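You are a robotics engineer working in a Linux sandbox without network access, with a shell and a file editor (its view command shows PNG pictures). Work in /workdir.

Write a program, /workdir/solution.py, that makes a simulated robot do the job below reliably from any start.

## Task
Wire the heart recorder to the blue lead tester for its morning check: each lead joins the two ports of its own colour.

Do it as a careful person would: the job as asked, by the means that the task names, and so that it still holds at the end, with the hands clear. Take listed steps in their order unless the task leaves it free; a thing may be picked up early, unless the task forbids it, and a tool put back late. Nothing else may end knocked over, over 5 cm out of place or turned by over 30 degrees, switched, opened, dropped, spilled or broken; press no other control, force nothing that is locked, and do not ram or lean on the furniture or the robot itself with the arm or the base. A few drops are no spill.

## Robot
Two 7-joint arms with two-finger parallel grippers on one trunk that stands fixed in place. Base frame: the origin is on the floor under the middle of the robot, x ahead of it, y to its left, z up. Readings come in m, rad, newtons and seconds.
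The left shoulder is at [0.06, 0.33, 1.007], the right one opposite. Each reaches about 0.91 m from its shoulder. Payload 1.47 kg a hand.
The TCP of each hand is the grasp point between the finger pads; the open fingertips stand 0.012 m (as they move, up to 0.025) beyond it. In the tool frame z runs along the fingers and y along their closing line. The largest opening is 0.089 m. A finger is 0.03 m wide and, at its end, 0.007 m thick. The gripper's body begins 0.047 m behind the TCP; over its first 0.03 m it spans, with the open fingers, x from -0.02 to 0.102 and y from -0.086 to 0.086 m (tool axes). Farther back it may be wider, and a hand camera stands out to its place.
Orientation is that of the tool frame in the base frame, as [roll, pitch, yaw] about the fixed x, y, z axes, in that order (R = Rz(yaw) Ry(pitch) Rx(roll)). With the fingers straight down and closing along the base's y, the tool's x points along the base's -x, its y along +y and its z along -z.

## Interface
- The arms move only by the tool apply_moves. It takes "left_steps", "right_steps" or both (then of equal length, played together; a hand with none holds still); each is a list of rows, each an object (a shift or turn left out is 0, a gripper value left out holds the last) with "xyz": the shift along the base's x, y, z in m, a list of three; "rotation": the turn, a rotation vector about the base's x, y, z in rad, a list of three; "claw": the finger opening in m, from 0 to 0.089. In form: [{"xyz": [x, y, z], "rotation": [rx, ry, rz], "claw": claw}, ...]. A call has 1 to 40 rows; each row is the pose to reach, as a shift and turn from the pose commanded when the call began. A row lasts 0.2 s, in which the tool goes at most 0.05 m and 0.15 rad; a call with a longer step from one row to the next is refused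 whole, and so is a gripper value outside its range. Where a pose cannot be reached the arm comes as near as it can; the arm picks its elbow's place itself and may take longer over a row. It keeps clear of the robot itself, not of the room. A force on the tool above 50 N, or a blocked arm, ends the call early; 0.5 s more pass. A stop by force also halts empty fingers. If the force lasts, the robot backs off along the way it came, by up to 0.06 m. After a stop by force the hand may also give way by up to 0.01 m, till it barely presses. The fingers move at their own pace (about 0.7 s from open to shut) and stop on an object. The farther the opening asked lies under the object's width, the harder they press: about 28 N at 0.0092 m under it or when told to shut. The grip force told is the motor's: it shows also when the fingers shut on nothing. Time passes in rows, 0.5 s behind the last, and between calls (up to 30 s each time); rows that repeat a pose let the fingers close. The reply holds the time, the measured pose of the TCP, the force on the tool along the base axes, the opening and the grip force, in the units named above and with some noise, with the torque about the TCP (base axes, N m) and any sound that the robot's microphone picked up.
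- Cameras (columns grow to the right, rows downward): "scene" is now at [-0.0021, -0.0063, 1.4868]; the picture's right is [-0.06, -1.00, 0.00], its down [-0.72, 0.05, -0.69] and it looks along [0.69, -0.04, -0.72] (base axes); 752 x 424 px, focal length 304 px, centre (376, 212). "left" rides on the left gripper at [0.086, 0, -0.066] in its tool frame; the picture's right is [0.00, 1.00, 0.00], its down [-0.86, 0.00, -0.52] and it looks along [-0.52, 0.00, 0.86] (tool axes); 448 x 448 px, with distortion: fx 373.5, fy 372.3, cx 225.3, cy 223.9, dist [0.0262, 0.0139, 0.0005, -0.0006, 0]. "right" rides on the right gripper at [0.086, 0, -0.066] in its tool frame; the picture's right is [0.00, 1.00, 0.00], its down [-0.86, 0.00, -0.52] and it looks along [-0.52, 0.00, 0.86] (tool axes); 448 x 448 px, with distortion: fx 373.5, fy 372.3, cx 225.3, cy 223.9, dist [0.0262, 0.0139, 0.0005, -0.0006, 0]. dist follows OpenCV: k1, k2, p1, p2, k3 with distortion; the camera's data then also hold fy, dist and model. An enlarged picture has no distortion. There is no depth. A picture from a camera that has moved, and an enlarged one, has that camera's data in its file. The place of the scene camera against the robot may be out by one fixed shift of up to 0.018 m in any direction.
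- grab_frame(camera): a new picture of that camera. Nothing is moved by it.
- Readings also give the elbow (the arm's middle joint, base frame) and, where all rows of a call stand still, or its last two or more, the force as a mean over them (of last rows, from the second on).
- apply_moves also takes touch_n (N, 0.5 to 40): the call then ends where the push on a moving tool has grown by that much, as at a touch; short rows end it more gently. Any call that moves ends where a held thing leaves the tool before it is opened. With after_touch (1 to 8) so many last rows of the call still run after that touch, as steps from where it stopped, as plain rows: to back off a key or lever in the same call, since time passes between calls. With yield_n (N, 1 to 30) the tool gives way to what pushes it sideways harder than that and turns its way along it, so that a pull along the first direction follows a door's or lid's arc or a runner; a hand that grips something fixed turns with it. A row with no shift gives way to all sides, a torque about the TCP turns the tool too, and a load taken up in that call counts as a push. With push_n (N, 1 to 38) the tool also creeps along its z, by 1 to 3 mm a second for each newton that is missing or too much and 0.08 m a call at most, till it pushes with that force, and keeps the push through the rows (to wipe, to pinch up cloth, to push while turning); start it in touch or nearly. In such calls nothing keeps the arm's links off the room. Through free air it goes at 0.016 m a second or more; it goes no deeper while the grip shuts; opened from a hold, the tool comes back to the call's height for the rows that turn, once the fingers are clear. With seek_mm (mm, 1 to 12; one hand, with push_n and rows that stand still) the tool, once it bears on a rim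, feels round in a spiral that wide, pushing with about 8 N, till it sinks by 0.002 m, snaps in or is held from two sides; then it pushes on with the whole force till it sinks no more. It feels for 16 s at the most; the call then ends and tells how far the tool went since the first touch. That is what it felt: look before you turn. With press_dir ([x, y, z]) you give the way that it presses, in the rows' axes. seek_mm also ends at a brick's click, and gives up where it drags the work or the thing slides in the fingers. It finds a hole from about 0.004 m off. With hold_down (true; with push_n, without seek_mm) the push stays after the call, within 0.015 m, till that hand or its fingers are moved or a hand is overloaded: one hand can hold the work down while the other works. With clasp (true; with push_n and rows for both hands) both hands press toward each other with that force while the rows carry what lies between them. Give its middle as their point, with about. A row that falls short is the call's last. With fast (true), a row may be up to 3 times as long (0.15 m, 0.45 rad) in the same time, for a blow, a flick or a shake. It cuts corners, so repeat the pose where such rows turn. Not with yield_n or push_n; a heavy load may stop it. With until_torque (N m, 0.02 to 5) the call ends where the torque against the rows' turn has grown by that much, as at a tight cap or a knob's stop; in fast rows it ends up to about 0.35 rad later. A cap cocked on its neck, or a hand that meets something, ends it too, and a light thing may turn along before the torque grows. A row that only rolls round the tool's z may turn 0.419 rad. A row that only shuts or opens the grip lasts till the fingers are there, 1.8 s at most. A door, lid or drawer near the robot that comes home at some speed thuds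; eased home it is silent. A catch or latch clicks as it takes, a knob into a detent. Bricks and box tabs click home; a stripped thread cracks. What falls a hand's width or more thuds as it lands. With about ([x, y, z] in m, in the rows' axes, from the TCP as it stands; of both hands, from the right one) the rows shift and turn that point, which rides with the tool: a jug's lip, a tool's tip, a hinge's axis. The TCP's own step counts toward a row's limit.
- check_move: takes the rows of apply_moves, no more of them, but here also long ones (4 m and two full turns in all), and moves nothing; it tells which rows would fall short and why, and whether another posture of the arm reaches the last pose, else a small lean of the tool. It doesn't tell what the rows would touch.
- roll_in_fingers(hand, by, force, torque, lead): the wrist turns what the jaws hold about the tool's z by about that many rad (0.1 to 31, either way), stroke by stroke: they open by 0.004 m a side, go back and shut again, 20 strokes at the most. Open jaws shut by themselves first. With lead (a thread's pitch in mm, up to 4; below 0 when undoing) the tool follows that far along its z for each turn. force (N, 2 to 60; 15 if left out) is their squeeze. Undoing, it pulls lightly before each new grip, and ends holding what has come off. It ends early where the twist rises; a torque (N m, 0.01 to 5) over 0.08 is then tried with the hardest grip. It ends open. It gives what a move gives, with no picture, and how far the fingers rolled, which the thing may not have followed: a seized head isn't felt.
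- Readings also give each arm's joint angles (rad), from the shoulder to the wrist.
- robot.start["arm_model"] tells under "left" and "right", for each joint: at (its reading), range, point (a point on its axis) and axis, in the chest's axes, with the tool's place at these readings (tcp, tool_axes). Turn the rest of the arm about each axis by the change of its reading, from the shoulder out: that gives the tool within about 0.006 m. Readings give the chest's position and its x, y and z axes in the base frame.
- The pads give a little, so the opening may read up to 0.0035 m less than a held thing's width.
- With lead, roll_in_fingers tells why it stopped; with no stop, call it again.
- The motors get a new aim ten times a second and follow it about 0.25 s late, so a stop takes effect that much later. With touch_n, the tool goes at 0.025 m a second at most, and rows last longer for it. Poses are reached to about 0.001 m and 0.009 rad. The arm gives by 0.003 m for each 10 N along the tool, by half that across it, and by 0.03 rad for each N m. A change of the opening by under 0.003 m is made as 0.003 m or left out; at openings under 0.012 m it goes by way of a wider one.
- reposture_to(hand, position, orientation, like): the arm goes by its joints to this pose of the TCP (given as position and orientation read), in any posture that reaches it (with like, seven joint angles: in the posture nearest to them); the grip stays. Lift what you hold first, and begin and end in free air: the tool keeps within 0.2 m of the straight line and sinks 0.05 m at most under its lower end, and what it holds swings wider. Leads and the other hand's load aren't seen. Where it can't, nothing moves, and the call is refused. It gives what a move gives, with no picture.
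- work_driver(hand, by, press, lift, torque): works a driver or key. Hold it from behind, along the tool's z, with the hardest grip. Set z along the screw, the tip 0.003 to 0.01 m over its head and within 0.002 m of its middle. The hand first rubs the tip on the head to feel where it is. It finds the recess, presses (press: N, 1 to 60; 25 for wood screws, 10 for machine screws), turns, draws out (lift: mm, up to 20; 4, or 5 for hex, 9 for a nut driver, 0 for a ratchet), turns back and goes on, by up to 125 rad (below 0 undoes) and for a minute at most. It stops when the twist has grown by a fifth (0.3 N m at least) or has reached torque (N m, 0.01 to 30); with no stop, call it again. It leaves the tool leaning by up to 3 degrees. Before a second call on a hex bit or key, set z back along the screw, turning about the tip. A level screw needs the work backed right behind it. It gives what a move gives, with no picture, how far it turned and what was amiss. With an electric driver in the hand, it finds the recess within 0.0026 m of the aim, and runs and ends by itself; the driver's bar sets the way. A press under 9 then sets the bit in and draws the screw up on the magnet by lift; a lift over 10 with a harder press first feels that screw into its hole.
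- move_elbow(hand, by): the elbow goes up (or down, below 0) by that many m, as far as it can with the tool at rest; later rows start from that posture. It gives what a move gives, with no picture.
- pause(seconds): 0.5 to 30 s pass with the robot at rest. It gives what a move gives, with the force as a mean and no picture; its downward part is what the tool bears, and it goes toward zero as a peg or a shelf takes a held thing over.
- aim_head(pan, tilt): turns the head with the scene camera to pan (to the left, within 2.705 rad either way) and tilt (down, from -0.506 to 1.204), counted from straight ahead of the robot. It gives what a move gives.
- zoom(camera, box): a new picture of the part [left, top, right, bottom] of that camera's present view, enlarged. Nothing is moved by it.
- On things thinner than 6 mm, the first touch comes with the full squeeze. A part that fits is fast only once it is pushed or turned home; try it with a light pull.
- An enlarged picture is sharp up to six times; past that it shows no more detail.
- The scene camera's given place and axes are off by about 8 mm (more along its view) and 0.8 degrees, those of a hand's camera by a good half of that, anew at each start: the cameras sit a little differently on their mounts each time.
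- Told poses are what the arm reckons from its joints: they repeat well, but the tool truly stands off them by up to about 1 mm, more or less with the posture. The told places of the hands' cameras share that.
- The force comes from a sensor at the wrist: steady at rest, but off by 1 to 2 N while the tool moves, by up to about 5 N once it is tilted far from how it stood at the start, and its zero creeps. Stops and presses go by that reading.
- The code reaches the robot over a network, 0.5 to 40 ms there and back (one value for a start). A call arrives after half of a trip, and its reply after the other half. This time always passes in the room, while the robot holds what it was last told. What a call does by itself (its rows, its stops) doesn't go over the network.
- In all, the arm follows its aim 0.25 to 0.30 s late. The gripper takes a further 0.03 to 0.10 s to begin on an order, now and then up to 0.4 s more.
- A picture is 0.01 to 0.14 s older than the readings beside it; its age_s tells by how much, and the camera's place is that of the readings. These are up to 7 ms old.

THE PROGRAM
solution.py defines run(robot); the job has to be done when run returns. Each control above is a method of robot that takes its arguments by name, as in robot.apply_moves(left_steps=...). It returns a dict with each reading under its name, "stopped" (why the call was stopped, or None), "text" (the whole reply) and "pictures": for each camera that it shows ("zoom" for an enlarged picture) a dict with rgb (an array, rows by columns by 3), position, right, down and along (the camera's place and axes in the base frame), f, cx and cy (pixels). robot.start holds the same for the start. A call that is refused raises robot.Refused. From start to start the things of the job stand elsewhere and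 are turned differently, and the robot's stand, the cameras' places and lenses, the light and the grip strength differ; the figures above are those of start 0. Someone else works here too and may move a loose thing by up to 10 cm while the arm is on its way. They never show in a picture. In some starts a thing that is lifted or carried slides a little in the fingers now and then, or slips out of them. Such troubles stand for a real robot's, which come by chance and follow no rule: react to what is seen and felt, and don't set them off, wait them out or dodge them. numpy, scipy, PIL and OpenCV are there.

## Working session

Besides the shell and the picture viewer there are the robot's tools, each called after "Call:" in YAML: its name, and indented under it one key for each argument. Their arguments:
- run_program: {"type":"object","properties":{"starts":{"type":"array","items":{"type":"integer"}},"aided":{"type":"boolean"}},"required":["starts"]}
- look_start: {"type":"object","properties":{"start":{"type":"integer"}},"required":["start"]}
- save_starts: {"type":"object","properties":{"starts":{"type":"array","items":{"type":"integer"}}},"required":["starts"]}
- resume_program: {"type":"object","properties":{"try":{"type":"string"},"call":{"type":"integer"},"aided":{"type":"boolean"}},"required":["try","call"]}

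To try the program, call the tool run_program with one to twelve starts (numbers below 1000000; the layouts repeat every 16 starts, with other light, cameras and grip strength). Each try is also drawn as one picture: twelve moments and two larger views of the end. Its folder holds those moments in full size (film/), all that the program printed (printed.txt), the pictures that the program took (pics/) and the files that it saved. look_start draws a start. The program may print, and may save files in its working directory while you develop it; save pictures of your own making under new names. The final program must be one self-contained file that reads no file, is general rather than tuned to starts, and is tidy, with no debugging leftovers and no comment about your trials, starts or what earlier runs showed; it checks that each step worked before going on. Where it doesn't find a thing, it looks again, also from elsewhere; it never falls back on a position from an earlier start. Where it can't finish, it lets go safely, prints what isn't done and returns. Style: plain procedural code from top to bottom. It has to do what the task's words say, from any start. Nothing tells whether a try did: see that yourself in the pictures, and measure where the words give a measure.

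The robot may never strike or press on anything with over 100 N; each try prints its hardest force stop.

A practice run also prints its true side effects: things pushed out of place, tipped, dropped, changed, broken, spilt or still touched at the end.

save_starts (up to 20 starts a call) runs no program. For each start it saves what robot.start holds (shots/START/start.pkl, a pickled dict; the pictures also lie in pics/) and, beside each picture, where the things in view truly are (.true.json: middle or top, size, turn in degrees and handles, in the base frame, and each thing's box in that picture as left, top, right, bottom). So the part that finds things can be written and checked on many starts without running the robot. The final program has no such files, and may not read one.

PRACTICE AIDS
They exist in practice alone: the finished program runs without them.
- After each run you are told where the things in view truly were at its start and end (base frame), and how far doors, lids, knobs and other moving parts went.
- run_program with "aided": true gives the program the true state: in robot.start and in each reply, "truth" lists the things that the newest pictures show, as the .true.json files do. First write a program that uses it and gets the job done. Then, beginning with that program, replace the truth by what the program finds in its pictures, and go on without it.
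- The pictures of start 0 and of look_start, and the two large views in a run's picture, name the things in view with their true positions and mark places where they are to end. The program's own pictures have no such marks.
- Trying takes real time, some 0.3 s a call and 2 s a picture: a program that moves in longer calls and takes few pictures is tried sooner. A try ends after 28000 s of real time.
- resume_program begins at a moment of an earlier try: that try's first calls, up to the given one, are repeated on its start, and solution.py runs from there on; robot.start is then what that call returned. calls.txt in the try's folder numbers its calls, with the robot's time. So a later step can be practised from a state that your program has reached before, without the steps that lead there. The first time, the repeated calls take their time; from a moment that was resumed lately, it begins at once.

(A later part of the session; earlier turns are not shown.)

```bash
cd /workdir; cat src/50_plugs.py
```

```text
# ---------------------------------------------------------------- finding the plugs

def obstacles(job):
    """The devices and the plugs in their ports, each as an origin, level axes and a box in them."""
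    boxes = []
    for panel in job["panels"]:
        axes = level_axes(panel["heading"])
        low = np.array([0, -panel["size"][1] / 2, -PORT_HEIGHT])
        boxes.append((panel["middle"], axes, low, low + panel["size"]))
        for colour in panel["plugged"]:
            boxes.append((port_place(panel, colour), axes, np.array([-0.05, -0.007, -0.007]), np.array([0, 0.007, 0.007])))
    return boxes


def bench_map(job, view, middle, reach, step):
    """The bench from above, at the height of a lying plug: how much of each lead's colour it shows where."""
    origin = np.r_[middle[:2], job["bench"] + PLUG_RADIUS]
    points = grid(origin, steps([1, 0, 0], reach[0], step), steps([0, 1, 0], reach[1], step))
    colours = colours_at(job, view, points)
    pixels = project(job["mount"], view, points)
    behind_fingers = (pixels[..., 1] > 280) & (np.abs(pixels[..., 0] - view["centre"][0]) > 120)
    hidden = (behind_fingers | np.isnan(colours[..., 0])).astype(np.uint8)
    for place, axes, low, high in obstacles(job):
        corners = place + np.array(list(itertools.product(*zip(low, high)))) @ axes.T
        outline = cv2.convexHull(project(job["mount"], view, corners).astype(np.int32))
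        shape = cv2.fillConvexPoly(np.zeros(view["log"].shape[:2], np.uint8), outline, 1)
        hidden |= cv2.remap(shape, pixels.astype(np.float32), None, cv2.INTER_NEAREST)
    seen = hidden == 0
    seen[[0, -1]] = seen[:, [0, -1]] = False
    colours[~seen] = np.median(colours[seen], axis=0) if seen.any() else 0
    coarse = cv2.resize(colours, None, fx=step / 0.003, fy=step / 0.003, interpolation=cv2.INTER_AREA)
    ground = cv2.resize(cv2.medianBlur((coarse * 45).astype(np.uint8), 17) / np.float32(45), seen.shape[::-1])
    red, green, blue = np.moveaxis(colours - ground, -1, 0)
    plain = np.clip(1.4 - 3 * np.abs(red - green), 0, 1)
    shares = [(red - green - 0.1) / 0.5, (green - red - 0.1) / 0.5,
              plain * np.minimum((-blue - 0.03) / 0.12, (0.8 * blue - red - 0.15) / 0.2),
              plain * np.minimum((blue + 0.08) / 0.12, (1.1 * blue - red - 0.02) / 0.15)]
    shares = np.clip(np.stack(shares, -1), 0, 1) * seen[..., None]
    return {"view": view, "points": points, "step": step, "seen": seen, "shares": shares.astype(np.float32),
            "clutter": np.where(seen, shares.max(-1), 0.2).astype(np.float32)}


def patch_masks(patches, heading, step):
    """A mask for each of these patches about a point of a map, turned to a heading."""
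    ahead, left, _ = level_axes(heading).T
    points = grid(0, steps([1, 0, 0], 0.036, step), steps([0, 1, 0], 0.036, step))
    along, across = points @ ahead, points @ left
    rear, front, right, left = np.array(patches).T[..., None, None] / 1000
    depth = np.minimum.reduce([along - rear, front - along, across - right, left - across])
    inside = np.clip(depth / step + 0.5, 0, 1).astype(np.float32)
    return inside / inside.sum((1, 2), keepdims=True)


def find_shapes(bench, colours, fills, leaves, count):
    """Things on a map of the bench that fill some patches and leave others bare: colour, middle, heading and a score up to 1."""
    headings = np.radians(np.arange(-180, 180, 5))
    parts = [(patch_masks(fills, heading, bench["step"]), patch_masks(leaves, heading, bench["step"])) for heading in headings]
    found = []
    for colour in colours:
        share = bench["shares"][..., COLOURS.index(colour)]
        fits = np.array([cv2.filter2D(share, -1, filled.mean(0) - bare.mean(0)) for filled, bare in parts])
        for _ in range(count):
            turn, i, j = np.unravel_index(fits.argmax(), fits.shape)
            if fits.max() < 0.15:
                break
            distance = np.linalg.norm(bench["points"] - bench["points"][i, j], axis=-1)
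            turns = (turn + np.arange(-3, 4)) % len(headings)
            weights = np.maximum(fits[turns][:, distance < 0.004] / fits.max() - 0.8, 0)
            weights /= weights.sum()
            patch = cv2.getRectSubPix(share, parts[0][0].shape[1:], (float(j), float(i)))
            filled, bare = (np.tensordot(masks, patch, 2) for masks in parts[turn])
            found.append({"colour": colour, "middle": weights.sum(0) @ bench["points"][distance < 0.004],
                          "heading": headings[turn] + weights.sum(1) @ np.radians(np.arange(-15, 16, 5)),
                          "score": (filled.min() - bare.max()) / (0.3 + 0.7 * filled.max()), "bench": bench})
            if not bench["seen"][distance < 0.019].all():
                found[-1]["score"] /= 2
            fits[:, distance < 0.02] = 0
    return [thing for thing in found if thing["score"] > 0.1]


def find_plugs(bench, colours):
    """The plugs on a map of the bench, each with the middle of its body and the heading of its pin."""
    return find_shapes(bench, colours, PLUG_FILLS, PLUG_LEAVES, 6)


def sits_in_port(job, views, panel, colour):
    """Whether the views show the plug of this colour standing out of its port."""
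    ahead, left, _ = level_axes(panel["heading"]).T
    outline = [(side * PLUG_RADIUS * left - back * ahead, side * left) for side in (-1, 1) for back in (0.012, 0.017, 0.022, 0.027)]
    centres = grid(port_place(panel, colour), steps(ahead, 0.004, 0.002), steps(left, 0.006, 0.001))
    return max(outline_scores(job, view, centres, outline, 0.002)[..., COLOURS.index(colour)].max() for view in views) > 0.55


def front_edge(job, benches):
    """How far ahead the bench begins: the first change of colour that runs right across, coming from the devices."""
    points = grid(np.r_[between_panels(job)[:2] - [0.2, 0], job["bench"]], steps([-1, 0, 0], 0.1, 0.002), steps([0, 1, 0], 0.2, 0.004))
    rows = np.ma.median(np.ma.masked_invalid(np.hstack([colours_at(job, bench["view"], points) for bench in benches])), axis=1)
    changes = np.linalg.norm((rows[4:] - rows[:-4]).filled(0), axis=1)
    return points[4 + np.argmax(changes > 0.3 * changes.max()), 0, 0]


def between_panels(job):
    return np.mean([panel["middle"] for panel in job["panels"]], axis=0)


def survey(job, stations):
    """Look down on the bench in front of the devices, from each station. Follows the devices and gives a map for each picture."""
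    set_claw(job, WIDE_OPEN)
    middle = np.r_[between_panels(job)[:2], job["bench"]]
    places = sorted((middle + station for station in stations), key=lambda place: np.linalg.norm(place - tool_pose(job)[0]))
    views = [take_view(job) for place in places if travel(job, place, 0)]
    for panel in job["panels"] if views else []:
        track_panel(job, views, panel)
    return [bench_map(job, view, view["position"] + [0.08, 0, 0], (0.16, 0.24), 0.0015) for view in views]


def open_panels(job, colour):
    return [panel for panel in job["panels"] if colour not in panel["plugged"]]


def lead_root(job, colour):
    """The port that holds this lead, or else the place between the devices."""
    return next((port_place(panel, colour) for panel in job["panels"] if colour in panel["plugged"]), between_panels(job))


def loose_plugs(job, benches):
    """The likeliest plugs on these maps, no more of a colour than it has open ports."""
    colours = [colour for colour in COLOURS if open_panels(job, colour)]
    plugs = []
    for plug in sorted((plug for bench in benches for plug in find_plugs(bench, colours)), key=lambda plug: -plug["score"]):
        alike = [other for other in plugs if other["colour"] == plug["colour"]]
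        if (plug["score"] > 0.2 and len(alike) < len(open_panels(job, plug["colour"]))
                and np.linalg.norm(plug["middle"] - lead_root(job, plug["colour"])) < LEAD_LENGTH
                and all(np.linalg.norm(other["middle"] - plug["middle"]) > 0.025 for other in alike)):
            plugs.append(plug)
    return plugs


def look_closely(job, plug):
    """Find a plug again from just above it, trying several sides against glare. None if it isn't there."""
    heading = np.clip(plug["heading"], -np.pi / 2, np.pi / 2)
    best = {"score": 0.25}
    for shift in ((-0.035, 0, 0.125), (0.02, 0, 0.125), (-0.035, 0.06, 0.135), (-0.035, -0.06, 0.135)):
        if not travel(job, plug["middle"] + level_axes(heading) @ shift, heading):
            continue
        bench = bench_map(job, take_view(job), plug["middle"], (0.09, 0.09), 0.001)
        best = max([best] + find_plugs(bench, [plug["colour"]]), key=lambda found: found["score"])
        if best["score"] > 0.45:
            break
    return best if "middle" in best else None
```

```bash
cd /workdir; cat src/60_grasp.py
```

```text
# ---------------------------------------------------------------- taking a plug up and laying it down

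def hand_points(opening):
    """Points all through the lower part of the hand, in tool axes."""
    z = np.linspace(HAND_SECTIONS[0, 0], HAND_SECTIONS[-1, 0], 26)[:, None, None]
    lowest, half_width = (np.interp(z, HAND_SECTIONS[:, 0], HAND_SECTIONS[:, column]) for column in (1, 2))
    x = np.linspace(0, 1, 5)[:, None] * (0.016 - lowest) + lowest
    y = np.linspace(-1, 1, 13) * (half_width + opening / 2)
    return np.stack(np.broadcast_arrays(x, y, z), -1).reshape(-1, 3)


def clearance(job, points):
    """How far these points stay from the devices and from the plugs in them, coming from above."""
    distances = []
    for place, axes, low, high in obstacles(job):
        local = (points - place) @ axes
        outside = np.maximum(np.maximum(low - local, 0) * [1, 1, 0], local - high)
        distances.append(np.linalg.norm(outside, axis=1).min())
    return min(distances)


def clutter_at(bench, points):
    """How much of any lead's colour lies at a 2-D array of points; what wasn't seen counts a little."""
    cells = ((points - bench["points"][0, 0])[..., 1::-1] / bench["step"]).astype(np.float32)
    return cv2.remap(bench["clutter"], cells, None, cv2.INTER_LINEAR, borderValue=0.2)


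def plan_grasp(job, plug, twist):
    """A grasp with the hand turned by `twist` against the plug. The cost grows with all that is in the way."""
    heading = (plug["heading"] + twist + np.pi) % (2 * np.pi) - np.pi
    axis, plug_left, _ = level_axes(plug["heading"]).T
    ahead, left, _ = level_axes(heading).T
    backwards = np.cos(twist) < 0
    pinch = plug["middle"] - (0 if backwards else BODY_AHEAD - GRIP_AHEAD) * axis
    position = np.r_[(pinch - GRIP_AHEAD * ahead)[:2], job["bench"] + FINGER_DROP]
    opening = 2 * (PLUG_RADIUS / abs(np.cos(twist)) + 0.012 * abs(np.tan(twist)) + 0.0035)
    room = clearance(job, position + hand_points(opening) @ leaning(heading).T)
    ground = grid(pinch, steps(ahead, 0.007, 0.001), steps(left, opening / 2 + 0.008, 0.001))
    beside = np.abs((ground - pinch) @ plug_left) > PLUG_RADIUS + 0.002
    clutter = np.maximum(clutter_at(plug["bench"], ground)[beside] - 0.3, 0).sum() / 8
    square = np.cos(twist) > 0.9
    cost = clutter + 5 * abs(np.sin(twist)) + 4 * (not square) + 6 * backwards + 300 * max(0, 0.012 - room) + 100 * (room < 0.003)
    return {"position": position, "heading": heading, "opening": opening, "backwards": backwards, "square": square,
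            "clutter": clutter, "cost": cost}


def best_grasp(job, plug):
    """The cheapest grasp within the arm's reach, or None."""
    grasps = sorted((plan_grasp(job, plug, twist) for twist in np.r_[TWISTS, TWISTS + np.pi]), key=lambda grasp: grasp["cost"])
    for grasp in grasps:
        if grasp["cost"] < 100 and in_reach(job, grasp["position"], grasp["heading"]):
            return grasp
    return None


def finger_drop(opening):
    """How far the fingers reach below the TCP; they draw back as they open."""
    return FINGER_DROP - 0.010 * (opening ** 2 - (2 * PLUG_RADIUS) ** 2) / WIDE_OPEN ** 2


def touch_down(job, depth):
    """Sink slowly till the fingers touch. Gives the height of their tips, or None if nothing was felt."""
    if nudge(job, -depth * UP, step=0.0015, touch_n=2.5):
        return None
    return tool_pose(job)[0][2] - finger_drop(job["reply"]["right_finger_gap"])


def feel_bench(job, benches):
    """Touch a bare spot of the bench. All that the camera saw stands higher or lower by what this shows."""
    spots = [(clutter_at(bench, grid(spot, steps([1, 0, 0], 0.012, 0.001), steps([0, 1, 0], 0.018, 0.001))).sum(), spot)
             for panel in job["panels"] for bench in benches
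             for spot in grid(panel["middle"] - level_axes(panel["heading"])[:, 0] * 0.09, steps([1, 0, 0], 0.04, 0.01),
                              steps([0, 1, 0], 0.06, 0.01)).reshape(-1, 3)]
    spot = min(spots, key=lambda entry: entry[0])[1]
    set_claw(job, 2 * PLUG_RADIUS)
    if not travel(job, np.r_[spot[:2], job["bench"] + 0.11], 0):
        return False
    nudge(job, (FINGER_DROP - 0.09) * UP, touch_n=3)
    height = touch_down(job, 0.04)
    nudge(job, 0.09 * UP)
    if height is None:
        return False
    rise = height - job["bench"]
    job["bench"] = height
    job["mount"][:3] += rise * UP @ benches[0]["view"]["axes"]
    for panel in job["panels"]:
        panel["middle"][2] += rise
    return True


def held_width(job):
    return job["reply"]["right_finger_gap"]


def take_plug(job, grasp):
    """Pinch the plug where it lies. Gives "firm" for a hold fit to plug with, "loose" for a lesser one, or None."""
    axes = leaning(grasp["heading"])
    if not travel(job, grasp["position"] + 0.09 * UP, grasp["heading"]):
        return None
    set_claw(job, grasp["opening"])
    if not glide(job, grasp["position"] + 0.018 * UP, axes, touch_n=4):
        return None
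    glide(job, grasp["position"] + 0.016 * UP, axes, rest=1)
    height = touch_down(job, 0.022)
    if height is None or height > job["bench"] + 0.009:
        return None
    on_bench = height < job["bench"] + 0.002
    nudge(job, (FINGER_DROP - finger_drop(grasp["opening"]) + 0.0008) * UP)
    set_claw(job, 0)
    job["hang"] = tool_pose(job)[0][2] - height - PLUG_RADIUS
    if on_bench and held_width(job) > PLUG_WIDTHS[1]:
        on_bench = False
        set_claw(job, grasp["opening"])
        nudge(job, 0.0035 * UP)
        set_claw(job, 0)
    if held_width(job) < EMPTY_GAP:
        return None
    return "firm" if on_bench and grasp["square"] and holds_plug(job) else "loose"


def holds_plug(job):
    return PLUG_WIDTHS[0] < held_width(job) < PLUG_WIDTHS[1]


def let_go(job):
    """Open a little, draw the fingers out from under any cable and rise high enough to feel that none hangs on them."""
    set_claw(job, max(held_width(job), 2 * PLUG_RADIUS) + 0.008)
    nudge(job, 0.008 * UP - 0.025 * tool_pose(job)[1][:, 2], touch_n=TAUT)
    for _ in range(3):
        if haul(job, np.r_[tool_pose(job)[0][:2], job["bench"] + 0.19], hand_heading(job)):
            return
        set_claw(job, 0.008)
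        nudge(job, -0.03 * UP, touch_n=TAUT)
        nudge(job, -0.05 * tool_pose(job)[1][:, 2], touch_n=TAUT)
    raise RuntimeError("a lead hangs on the hand")


def carry(job, position, heading):
    """Lift what is held just enough to clear all in the way, and take it to above a pose. Tells if it got there."""
    here, start, width = tool_pose(job)[0], hand_heading(job), held_width(job)
    body = np.vstack([hand_points(2 * PLUG_RADIUS), steps([1, 0, 0], 0.045, 0.005) @ leaning(0) - FINGER_DROP * UP @ leaning(0)])
    for height in job["bench"] + np.array([0.085, 0.10, SAFE_HEIGHT]):
        path = [np.r_[(here + part * (position - here))[:2], height] + body @ leaning(start + part * (heading - start)).T
                for part in np.linspace(0, 1, 9)]
        if clearance(job, np.vstack(path)) > 0.012:
            break
    if here[2] < job["bench"] + FINGER_DROP + 0.01:
        nudge(job, 0.003 * UP - 0.006 * level_axes(start)[:, 0], touch_n=TAUT)
    return (nudge(job, (height - tool_pose(job)[0][2]) * UP, step=0.01, touch_n=TAUT) and held_width(job) > width / 2
            and haul(job, np.r_[position[:2], height], heading) and held_width(job) > width / 2)


def lay_down(job, benches, aside=0, backwards=False):
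    """Lay what is held on the barest spot nearby, or so far to the left, where a plug can be taken squarely."""
    goal, start = tool_pose(job)[0] + [0, aside, 0], hand_heading(job)
    panel = min(job["panels"], key=lambda panel: np.linalg.norm(panel["middle"] - goal))
    spots = grid(panel["middle"] - level_axes(panel["heading"])[:, 0] * 0.11, steps([1, 0, 0], 0.03, 0.01),
                 steps([0, 1, 0], 0.2, 0.01)).reshape(-1, 3)
    spots = spots[spots[:, 0] > job["edge"] + 0.04]
    choices = []
    for heading in np.radians([-90, 90] if backwards else [-90, -55, 55, 90]):
        ahead, left, _ = level_axes(heading).T
        turn = abs(heading - start - 0.3 * outward(job, panel))
        for spot in spots[np.argsort(np.abs(spots[:, 1] - goal[1]))[:50]]:
            ground = grid(spot, steps(ahead, 0.02, 0.002), steps(left, 0.02, 0.002))
            clutter = min(clutter_at(bench, ground).mean() for bench in benches)
            choices.append((15 * clutter + np.abs(spot - goal) @ [4, 15, 0] + turn, spot, heading))
    for _, spot, heading in sorted(choices, key=lambda choice: choice[0])[:100]:
        position = np.r_[spot[:2], job["bench"] + FINGER_DROP] - BODY_AHEAD * level_axes(heading)[:, 0]
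        room = clearance(job, position + np.vstack([hand_points(0.03), [0.04, 0, 0.04]]) @ leaning(heading).T)
        if room > 0.015 and in_reach(job, position, heading):
            carry(job, position, heading)
            break
    put_down(job)


def put_down(job):
    """Sink till what is held or the fingers rest on something, and let go."""
    if held_width(job) > EMPTY_GAP:
        if nudge(job, (job["bench"] + FINGER_DROP + 0.015 - tool_pose(job)[0][2]) * UP, step=0.004, touch_n=4):
            touch_down(job, 0.016)
        nudge(job, 0.001 * UP)
    let_go(job)
```

```bash
cd /workdir; cat src/70_insert.py src/80_run.py
```

```text
# ---------------------------------------------------------------- plugging in

def pin_place(job, panel, colour):
    """The tip of the held pin from the middle of a port: into it, to the left and up."""
    tcp = (tool_pose(job)[0] - port_place(panel, colour)) @ level_axes(panel["heading"])
    return tcp + [BODY_AHEAD + PIN_TIP, 0, -job["hang"]]


def tcp_for_pin(job, panel, colour, pin):
    return port_place(panel, colour) + level_axes(panel["heading"]) @ (np.array(pin) - [BODY_AHEAD + PIN_TIP, 0, -job["hang"]])


def move_pin(job, panel, colour, pin, **options):
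    return glide(job, tcp_for_pin(job, panel, colour, pin), leaning(panel["heading"]), **options)


def push_felt(job, panel):
    return (job["zero force"] - felt_force(job)) @ level_axes(panel["heading"])[:, 0]


def shift_for(job, panel, force, most=4):
    """The shift that brings the pin's push up to `most` N nearer to this force, and frees it of side loads."""
    axes = level_axes(panel["heading"])
    aside = (felt_force(job) - job["zero force"]) @ axes[:, 1:]
    return axes @ np.linalg.solve(STIFFNESS, np.r_[np.clip(force - push_felt(job, panel), -most, most), 0.7 * aside])


def press(job, panel, colour, force, limit):
    """Creep on till the pin pushes with this force, passes a depth or snaps home. Gives the depth reached."""
    for _ in range(10):
        if push_felt(job, panel) > force - 0.8 or pin_place(job, panel, colour)[0] > limit or job["snapped"] or not holds_plug(job):
            break
        nudge(job, shift_for(job, panel, force + 0.5), rest=2)
    return pin_place(job, panel, colour)[0]


def ease_off(job, panel):
    nudge(job, shift_for(job, panel, 0, most=30), step=0.003, rest=2)


def twist(job, panel, colour, force):
    """Twist the plug to and fro about its pin, pushing it on all the while."""
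    ahead = level_axes(panel["heading"])[:, 0]
    shift = shift_for(job, panel, force)
    parts = np.minimum(np.arange(1, 41) / 38, 1)
    turns = TWIST * np.sin(2 * np.pi * parts) * np.minimum(1, 4 * np.sin(np.pi * parts))
    rows = [{"xyz": (min(1, 8 * part) * shift + 0.0012 * part * ahead).tolist(), "rotation": (turn * ahead).tolist()}
            for part, turn in zip(parts, turns)]
    play(job, rows, about=(port_place(panel, colour) - tool_pose(job)[0]).tolist())


def work_in(job, panel, colour, force, limit, twists):
    """Push the pin on, twisting it where it sticks, till it passes a depth or snaps home. Gives the depth reached."""
    press(job, panel, colour, force, limit)
    for _ in range(twists):
        if job["snapped"] or pin_place(job, panel, colour)[0] > limit or not holds_plug(job):
            break
        twist(job, panel, colour, force)
    return pin_place(job, panel, colour)[0]


def face_port(job, panel, colour):
    """Bring the held plug in front of its port, and see exactly where that is. Tells if all is ready."""
    for _ in range(3):
        if not carry(job, tcp_for_pin(job, panel, colour, (-0.05, 0, 0)), panel["heading"]):
            return False
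        view = take_view(job)
        if not track_panel(job, [view], panel) and colour in refit_panel(job, [view], panel, colour):
            break
    else:
        return False
    if not move_pin(job, panel, colour, (-0.03, 0, 0), step=0.005, touch_n=4):
        return False
    nudge(job, (0, 0, 0), rest=2)
    job["zero force"] = felt_force(job)
    return holds_plug(job) and colour in refit_panel(job, [take_view(job)], panel, colour)


def find_hole(job, panel, colour):
    """Feel the face beside the hole, then try spots till the pin sinks in at once. Gives the face's depth, or None.

    A pin that creeps deeper from spot to spot is only giving way in the fingers.
    """
    if not move_pin(job, panel, colour, (-0.012, 0.0055, 0), step=0.004, touch_n=3):
        return None
    if move_pin(job, panel, colour, (0.005, 0.0055, 0), step=0.0015, touch_n=2.5):
        return None
    face = press(job, panel, colour, 3.5, 0.006)
    spots = [np.array([left, up + left % 0.003 / 2]) for left in np.arange(-2, 3) * 0.0015 for up in np.arange(-5, 6) * 0.0015]
    spots.sort(key=lambda spot: np.linalg.norm(spot / [1, 2.2]))
    deepest = face
    for spot in spots[:13]:
        nudge(job, -0.0045 * level_axes(panel["heading"])[:, 0])
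        move_pin(job, panel, colour, np.r_[face - 0.003, job["aim"] + spot], rest=1)
        move_pin(job, panel, colour, np.r_[face + 0.001, job["aim"] + spot], step=0.002, rest=2)
        depth = press(job, panel, colour, 4, face + 0.003)
        if depth > deepest + 0.0014:
            return face
        deepest = max(deepest, depth)
        if deepest > face + 0.0014 or not holds_plug(job):
            break
    return None


def regrip(job, panel, shift):
    """Leave the plug in its port and take it again, shifted: ahead, to the left and up."""
    ease_off(job, panel)
    set_claw(job, 2 * PLUG_RADIUS + 0.007)
    nudge(job, level_axes(panel["heading"]) @ shift, rest=2)
    job["zero force"] = felt_force(job)
    nudge(job, (0, 0, 0), claw=0)
    nudge(job, (0, 0, 0), rest=2)


def push_home(job, panel, colour):
    """Work a plug that its port already holds on till it snaps home. Tells if it did.

    For that the hand takes it deeper and farther back, clear of the face. Where that isn't enough,
    it tries a lighter push, in case the device gave way, and then a harder one.
    """
    shift = [min(0.002 - pin_place(job, panel, colour)[0], -0.004), 0, -0.009]
    for force in (PUSH, PUSH - 3, PUSH + 2):
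        if not job["snapped"] and holds_plug(job):
            regrip(job, panel, shift)
            work_in(job, panel, colour, force, pin_place(job, panel, colour)[0] + 0.011, 7)
            shift = [-0.003, 0, 0]
    return job["snapped"]


def plug_in(job, panel, colour):
    """Put the held plug into its port and let go. Where it doesn't go in, back off with it. Tells if it is in."""
    if not face_port(job, panel, colour):
        return False
    job["snapped"] = False
    face = find_hole(job, panel, colour)
    hole = pin_place(job, panel, colour)[1:]
    if (face is None or work_in(job, panel, colour, PUSH, face + 0.006, 3) < face + 0.0045
            or np.linalg.norm(pin_place(job, panel, colour)[1:] - hole) > 0.0035):
        nudge(job, -0.03 * level_axes(panel["heading"])[:, 0], step=0.004)
        return False
    panel["plugged"][colour] = push_home(job, panel, colour)
    if job["snapped"]:
        job["aim"] += np.clip(hole - job["aim"], -0.002, 0.002) / 3
    ease_off(job, panel)
    let_go(job)
    return True


# ---------------------------------------------------------------- the job

def panel_for(job, plug):
    """The device that this end of the lead points to, of those that still lack its colour."""
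    pointed_at = plug["middle"][1] + 0.15 * np.sin(plug["heading"])
    return min(open_panels(job, plug["colour"]), key=lambda panel: abs(port_place(panel, plug["colour"])[1] - pointed_at))


def tries_at(job, place):
    return sum(np.linalg.norm(tried - place) < 0.012 for tried in job["missed"])


def hindrance(job, plug, other):
    """How much harder the other plug is to take once this one is in its port, with its cable hanging inward from there."""
    panel = panel_for(job, plug)
    if other["colour"] == plug["colour"] or panel_for(job, other) is not panel:
        return 0
    before = min(plan_grasp(job, other, twist)["cost"] for twist in TWISTS)
    panel["plugged"][plug["colour"]] = True
    after = min(plan_grasp(job, other, twist)["cost"] for twist in TWISTS)
    del panel["plugged"][plug["colour"]]
    beyond = outward(job, panel) * (other["middle"] - port_place(panel, plug["colour"]))[1]
    return min(after - before, 20) + 10 * np.clip((0.06 - beyond) / 0.04, 0, 1)


def next_plug(job, plugs):
    """The plug to see to next, and how: "plug" it in, "pull" it free by its cable or move it so far to the left.

    One device is wired before the other, since moving one end of a lead shifts its loose end. Those plugs go
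    first that hinder the others least, lie clear of cables, weren't missed before or might fall off the bench.
    """
    choices = []
    for plug in plugs:
        panel, grasp, misses = panel_for(job, plug), best_grasp(job, plug), tries_at(job, plug["middle"])
        port = port_place(panel, plug["colour"])
        cost = 8 * misses + 40 * max(0, 0.45 - plug["score"]) - 40 * bool(panel["plugged"]) - 20 * plug["middle"][0]
        cost += 40 * outward(job, panel) * (port - panel["middle"])[1]
        cost -= 15 * np.clip((job["edge"] + 0.04 - plug["middle"][0]) / 0.02, 0, 1)
        if grasp is None or misses % 2:
            choices.append((cost - 15, plug, "pull"))
            continue
        harms = [hindrance(job, plug, other) for other in plugs]
        cost += min(grasp["clutter"], 10) / 2 + sum(harms)
        other = plugs[np.argmax(harms)]
        goal = port[1] + 0.085 * outward(job, panel)
        if (max(harms) > 6 and job["moved"].count((other["colour"], panel["name"])) < 2 and best_grasp(job, other) is not None
                and abs(goal - lead_root(job, other["colour"])[1]) < 0.33):
            choices.append((cost, other, goal - other["middle"][1]))
        else:
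            choices.append((cost + sum(harms), plug, "plug"))
    return min(choices, key=lambda choice: choice[0])[1:]


def pull_free(job, benches, colour, end):
    """Take a lead by its cable, near its loose end, and draw it into the open. `end` is None where that isn't seen."""
    stretches = [stretch for bench in benches for stretch in find_shapes(bench, [colour], CABLE_FILLS, CABLE_LEAVES, 20)
                 if stretch["score"] > 0.6 and stretch["middle"][0] > job["edge"] + 0.012]
    if end is None and stretches:
        end = max((stretch["middle"] for stretch in stretches), key=lambda place: np.linalg.norm(place - lead_root(job, colour)))
    choices = []
    for stretch in stretches:
        toward = end - stretch["middle"]
        stretch["heading"] += np.pi * (toward @ level_axes(stretch["heading"])[:, 0] < 0)
        grasp = best_grasp(job, stretch) if np.linalg.norm(toward) < 0.18 else None
        if grasp is not None:
            choices.append((grasp["cost"] + 100 * np.linalg.norm(toward) + 8 * tries_at(job, grasp["position"]), grasp))
    if not choices:
        return
    grasp = min(choices, key=lambda choice: choice[0])[1]
    job["missed"].append(grasp["position"])
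    if take_plug(job, grasp) is None:
        let_go(job)
    else:
        reach = np.linalg.norm((end - grasp["position"])[:2])
        lay_down(job, benches, min(reach / 2, 0.05) * np.sign(grasp["position"][1] - end[1]))


def wire_plug(job, benches, seen, aside):
    """One go at a plug: look closely, take it and plug it in, or lay it aside, or where it can be taken better."""
    plug = look_closely(job, seen)
    grasp = plug and best_grasp(job, plug)
    hold = grasp and take_plug(job, grasp)
    if hold is None or held_width(job) < PLUG_RADIUS:
        job["missed"].append(seen["middle"])
        if grasp is not None:
            let_go(job)
    elif aside is not None:
        job["moved"].append((plug["colour"], panel_for(job, plug)["name"]))
        lay_down(job, benches, aside, grasp["backwards"])
    elif hold != "firm" or not plug_in(job, panel_for(job, plug), plug["colour"]):
        lay_down(job, benches, 0, grasp["backwards"])


def wire_leads(job):
    """Look, see to one plug and look again, till every port shows its plug."""
    for turn in range(36):
        benches = survey(job, NEAR_STATIONS)
        views = [bench["view"] for bench in benches]
        for panel in job["panels"] if len(views) == len(NEAR_STATIONS) else []:
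            panel["plugged"] = {colour: home for colour, home in panel["plugged"].items() if sits_in_port(job, views, panel, colour)}
        colours = [colour for colour in COLOURS if open_panels(job, colour)]
        if not colours:
            return
        plugs = loose_plugs(job, benches)
        if len(plugs) < sum(len(open_panels(job, colour)) for colour in colours):
            benches += survey(job, FAR_STATIONS)
            plugs = loose_plugs(job, benches)
        if not plugs:
            pull_free(job, benches, colours[turn % len(colours)], None)
            continue
        plug, action = next_plug(job, plugs)
        if action == "pull":
            job["missed"].append(plug["middle"])
            pull_free(job, benches, plug["colour"], plug["middle"])
        else:
            wire_plug(job, benches, plug, None if action == "plug" else action)


def report(job):
    left_over = [f"the {colour} lead isn't {'snapped home ' * (colour in panel['plugged'])}in the {panel['name']}"
                 for panel in job["panels"] for colour in COLOURS if not panel["plugged"].get(colour)]
    print("Not done: " + "; ".join(left_over) + "." if left_over else "Done: each lead joins the two ports of its colour.")


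def run(robot):
    job = {"robot": robot, "reply": robot.start, "right bound": -0.40, "mount": np.zeros(6), "bench": USUAL_BENCH,
           "aim": np.zeros(2), "missed": [], "moved": [], "snapped": False}
    ready_arms(job)
    if not find_panels(job):
        print("Not done: the two rows of ports weren't found, and no lead is plugged in.")
        return
    benches = survey(job, NEAR_STATIONS)
    if not feel_bench(job, benches):
        print("Not done: the bench wasn't felt where it was seen, and no lead is plugged in.")
        return
    job["edge"] = front_edge(job, benches)
    try:
        wire_leads(job)
    except (robot.Refused, RuntimeError) as trouble:
        print(f"Stopped early: {trouble}.")
        set_claw(job, held_width(job) + 0.01)
    report(job)
```

```bash
cd /workdir; cat dev/tail.py; cat dev/sum.py; cat dev/pv.py; ls dev; ls runs | tail -5; ls runs/026; nproc
```

```text
# ---- development logging
import pickle as _pk, time as _tm, traceback as _tb
_LOG=open('log.txt','w'); _VIEWS=[]; _D=[0]; _N=[0]
def _f(v):
    if isinstance(v,dict): return '{'+', '.join('%s:%s'%(k,_f(x)) for k,x in v.items() if k in('colour','middle','heading','score','cost','clutter','opening','backwards','name','position'))+'}'
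    if isinstance(v,np.ndarray): return str(np.round(v,4).tolist()) if v.size<8 else 'arr'
    if isinstance(v,(float,np.floating)): return '%.4f'%v
    if isinstance(v,(list,tuple)): return '['+', '.join(_f(x) for x in v)+']'
    return str(v)
def _w(*a):
    print('  '*_D[0]+' '.join(map(str,a)),file=_LOG); _LOG.flush()
def _wrap(name,args=True):
    fn=globals()[name]
    def g(job,*a,**k):
        _w('>',name,*[_f(x) for x in a if args],'#%d t=%.1f'%(_N[0],job['reply']['time_s'])); _D[0]+=1
        try: r=fn(job,*a,**k)
        finally: _D[0]-=1
        _w('<',name,_f(r) if name!='survey' else len(r))
        if name in('find_panels','feel_bench'): _w('  state',_f(job['mount']*1000),_f(job['bench']),_f(job.get('panels',[])))
        if name=='take_plug': _w('  hang',_f(job.get('hang')),'gap',held_width(job))
        if name=='plug_in': _w('  aim',_f(job['aim']*1000),'joints',np.round(job['reply']['right_joint angles'],2).tolist())
        if name=='press': _w('  pin',np.round(pin_place(job,a[0],a[1])*1000,1).tolist(),'F',np.round((felt_force(job)-job['zero force'])@level_axes(a[0]['heading']),1).tolist())
        return r
    globals()[name]=g
def _wrap1(name):
    fn=globals()[name]
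    def g(job,*a,**k):
        r=fn(job,*a,**k); _w('=',name,_f(r),*([_f(a[1])] if name in('refit_panel','track_panel') else []),*(['d=%.4f'%(r-job['bench'])] if name=='touch_down' and r else [])); return r
    globals()[name]=g
for _n in ('find_panels','survey','feel_bench','wire_plug','lay_down','face_port','find_hole','push_home','plug_in','put_down','let_go','pull_free'): _wrap(_n,False)
for _n in ('look_closely','take_plug','carry'): _wrap(_n)
for _n in ('loose_plugs','touch_down','refit_panel','next_plug','front_edge'): _wrap1(_n)
_press=press
def press(job,panel,colour,force,limit):
    job['_trace']=(panel,colour,[])
    r=_press(job,panel,colour,force,limit); tr=job.pop('_trace')[2]
    _w('press %.1f lim %.1f ->'%(force,limit*1000),np.round(pin_place(job,panel,colour)*1000,1).tolist(),' '.join(tr)); return r
_twist=twist
def twist(job,panel,colour,force):
    _twist(job,panel,colour,force); _w('twist ->',np.round(pin_place(job,panel,colour)*1000,1).tolist(),np.round((felt_force(job)-job['zero force'])@level_axes(panel['heading']),1).tolist(),held_width(job),job['snapped'])
_regrip=regrip
def regrip(job,panel,shift):
    _regrip(job,panel,shift); _w('regrip',_f(shift),held_width(job),np.round((felt_force(job)-job['zero force'])@level_axes(panel['heading']),1).tolist())
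_sits=sits_in_port
def sits_in_port(job,views,panel,colour):
    r=_sits(job,views,panel,colour)
    if not r: _w('!! NOT IN PORT',panel['name'],colour)
    return r
_haul=haul
def haul(job,position,heading):
    job['_h']=[]; f=felt_force(job); r=_haul(job,position,heading); h=job.pop('_h')
    _w('haul' if r else '!! HAUL stopped',_f(position),_f(heading),'F0',np.round(f,1).tolist(),*h); return r
_glide=glide
def glide(job,*a,**k):
    r=_glide(job,*a,**k)
    if '_h' in job:
        j=np.array(job['reply']['right_joint angles']); b=_bp(job,*a)
        job['_h'].append('| %s ho%.3f dj%.2f F%s'%('' if r else 'STOP',arm_places(job,j)[3][1]-job['right bound'],np.abs(b-j).max() if b is not None else -1,np.round(felt_force(job),1).tolist()))
    return r
_nudge=nudge
def nudge(job,*a,**k):
    r=_nudge(job,*a,**k)
    if '_trace' in job:
        p,c,t=job['_trace']; t.append('%.1f:%.1f,%.1f,%.1f'%(pin_place(job,p,c)[0]*1000,*((felt_force(job)-job['zero force'])@level_axes(p['heading']))))
    return r
_track=track_panel
def track_panel(job,views,panel):
    b=panel['middle'].copy(); r=_track(job,views,panel)
    if r: _w('!! TRACK moved',_f(b),_f(panel))
    return r
_bp=best_posture
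class _R:
    def __init__(s,rb): s.rb=rb; s.start=rb.start; s.Refused=rb.Refused
    def __getattr__(s,n):
        fn=getattr(s.rb,n)
        def g(**k):
            _N[0]+=1
            try: r=fn(**k)
            except s.rb.Refused as e: _w('!! REFUSED',n,e); raise
            if n in('grab_frame','zoom'):
                _VIEWS.append((_N[0],{k2:v for k2,v in list(r['pictures'].values())[0].items() if k2!='rgb'},r.get('truth'),{k2:_JOB[0].get(k2) for k2 in()} )); _w('pic',_N[0])
                if r.get('truth'): _w('  TRUTH',[(t['name'],t['centre'],t.get('yaw'),t.get('tilt')) for t in r['truth'] if 'plug' in t['name'] or 'tester' in t['name'] or 'recorder' in t['name']])
            else:
                ex=[l for l in r['text'].split('\n') if any(w in l for w in('leant','out of reach','sound','heard','slid','left the','thud','click'))]
                if ex or (r['stopped'] and 'as was asked' not in r['stopped']): _w('!! #%d'%_N[0],n,r['right_position'],r['right_force'],r['right_finger_gap'],r['stopped'],ex)
            return r
        return g
_JOB=[{}]; _T0=_tm.time()
_wl=wire_leads
def wire_leads(job):
    _JOB[0]=job
    try: return _wl(job)
    finally:
        _pk.dump({k:v for k,v in job.items() if k not in('robot','reply')},open('job.pkl','wb'))
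        _w('END t=%.1f calls=%d real=%.0f cpu=%.0f'%(job['reply']['time_s'],_N[0],_tm.time()-_T0,_tm.process_time()))
_run=run
def run(robot):
    try: _run(_R(robot))
    except Exception: _w(_tb.format_exc()); raise
import sys,re,glob
# one line for each go at a plug
for d in sys.argv[1:]:
  for f in sorted(glob.glob('/workdir/runs/%s*/log.txt'%d),key=lambda f:(f.split('/')[-2][:3],int(f.split('start')[1].split('/')[0]))):
    print('==',f.split('/')[-2]); cur=None; probes=0; h='0'
    for l in open(f):
        s=l.strip()
        g=lambda k:(re.search(k+r':(\[[^\]]*\]|[^,}]*)',s) or [0,'?'])[1]
        if s.startswith('= next_plug'):
            cur=['%-5s'%g('colour'),'%.3f,%.3f'%tuple(eval(g('middle'))[:2]),s.split()[-1][:-1].upper() if not s.endswith('plug]') else '']; probes=0
        elif s.startswith('> wire_plug') or s.startswith('> pull_free'):
            cur=cur or ['UNSEEN']; cur.append(s.split()[2]); h=None
        elif s.startswith('< survey') and s.split()[2] not in '3': print('     survey',s.split()[2])
        elif s.startswith('< look_closely'): cur.append('nolook' if 'None' in s else 's'+g('score')[1:4]); h=g('heading')
        elif s.startswith('> take_plug'): cur.append(('h%d tw%.0f'%(float(h)*57.3,((float(g('heading'))-float(h))*57.3+180)%360-180) if h else g('position'))+' c%.0f/%.0f'%(float(g('clutter')),float(g('cost'))))
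        elif s.startswith('= touch_down') and cur is not None: cur.append('z'+('%.1f'%(1000*float(s.split('d=')[1])) if 'd=' in s else 'None'))
        elif s.startswith('< take_plug'): cur.append(s.split()[2])
        elif s.startswith('hang'): cur.append('g%.1f'%(1000*float(s.split()[3])))
        elif s.startswith('< face_port') and 'False' in s: cur.append('NOFACE')
        elif s.startswith('< carry') and 'False' in s: cur.append('NOCARRY')
        elif re.match(r'press (3.5|4.0)',s): probes+=1
        elif s.startswith('< find_hole'): cur.append('p%d f%s'%(probes-1,'None' if 'None' in s else '%.1f'%(1000*float(s.split()[2]))))
        elif re.match(r'press (1\d|8)',s): cur.append('>%s'%(s.split('[')[1].split(',')[0]))
        elif s.startswith('twist'): cur.append('~%s'%(s.split('[')[1].split(',')[0]))
        elif s.startswith('regrip'): cur.append('R')
        elif 'heard: snap' in s and cur: cur.append('*')
        elif s.startswith('< push_home') and 'False' in s: cur.append('NOSNAP')
        elif s.startswith('< plug_in'): cur.append('OK' if 'True' in s else 'FAIL')
        elif s.startswith('> lay_down'): cur.append('LAY')
        elif s.startswith('< wire_plug') or s.startswith('< pull_free'): print('  ',*cur); cur=None
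        elif s.startswith('!!') or s.startswith('END') or 'Error' in s or s.startswith('Refused'): print('    ',s[:260])
    if cur: print('  ',*cur,'...')
import sys,glob,numpy as np,cv2
from PIL import Image
def picmap(run):
    d='/workdir/runs/'+run
    calls=[int(l.split()[0]) for l in open(d+'/calls.txt') if 'grab_frame' in l or 'zoom' in l]
    fs=sorted((f for f in glob.glob(d+'/pics/*.png') if not f.split('/')[-1].startswith('000_')),key=lambda f:int(f.split('/')[-1].split('_')[0]))
    return dict(zip(calls[-len(fs):],fs))
if __name__=='__main__':
    # pv.py run cols scale calls...
    m=picmap(sys.argv[1]); cols=int(sys.argv[2]); sc=float(sys.argv[3]); ims=[]
    for n in map(int,sys.argv[4:]):
        k=min(m,key=lambda c:abs(c-n)); im=np.array(Image.open(m[k]).convert('RGB'))[:340]
        im=cv2.resize(im,None,fx=sc,fy=sc,interpolation=cv2.INTER_CUBIC if sc>1 else cv2.INTER_AREA); cv2.putText(im,str(k),(4,16),0,0.6,(255,255,0),2); ims.append(im)
    H=max(i.shape[0] for i in ims); W=max(i.shape[1] for i in ims); out=np.zeros(((len(ims)+cols-1)//cols*H,cols*W,3),np.uint8)
    for k,im in enumerate(ims): out[k//cols*H:k//cols*H+im.shape[0],k%cols*W:k%cols*W+im.shape[1]]=im
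    Image.fromarray(out).save('/workdir/dev/a.png')
a.png
b.png
c1.py
c2.py
c3.py
c4.py
dv.py
e1.py
e2.py
e3.py
e4.py
e5.py
e6.py
e7.py
e8.py
exp_common.py
ik2.py
kin.py
lab.py
m1.py
m2.py
mont.py
montage.py
o1.txt
o2.txt
p1.py
p2.py
p3.py
p4.py
p5.py
prof.py
pv.py
scene0.png
scene1.png
sum.py
t1.py
t2.py
t3.py
t4.py
t5.py
t6.py
t7.py
t8.py
tail.py
util.py
x1.py
x2.py
x3.py
x4.py
x5.py
x6.py
x7.py
x8.py
x9.py
x_head.py
025_start8
026_start2
026_start5
026_start8
026_start9
2ls: cannot access 'runs/026': No such file or directory
```

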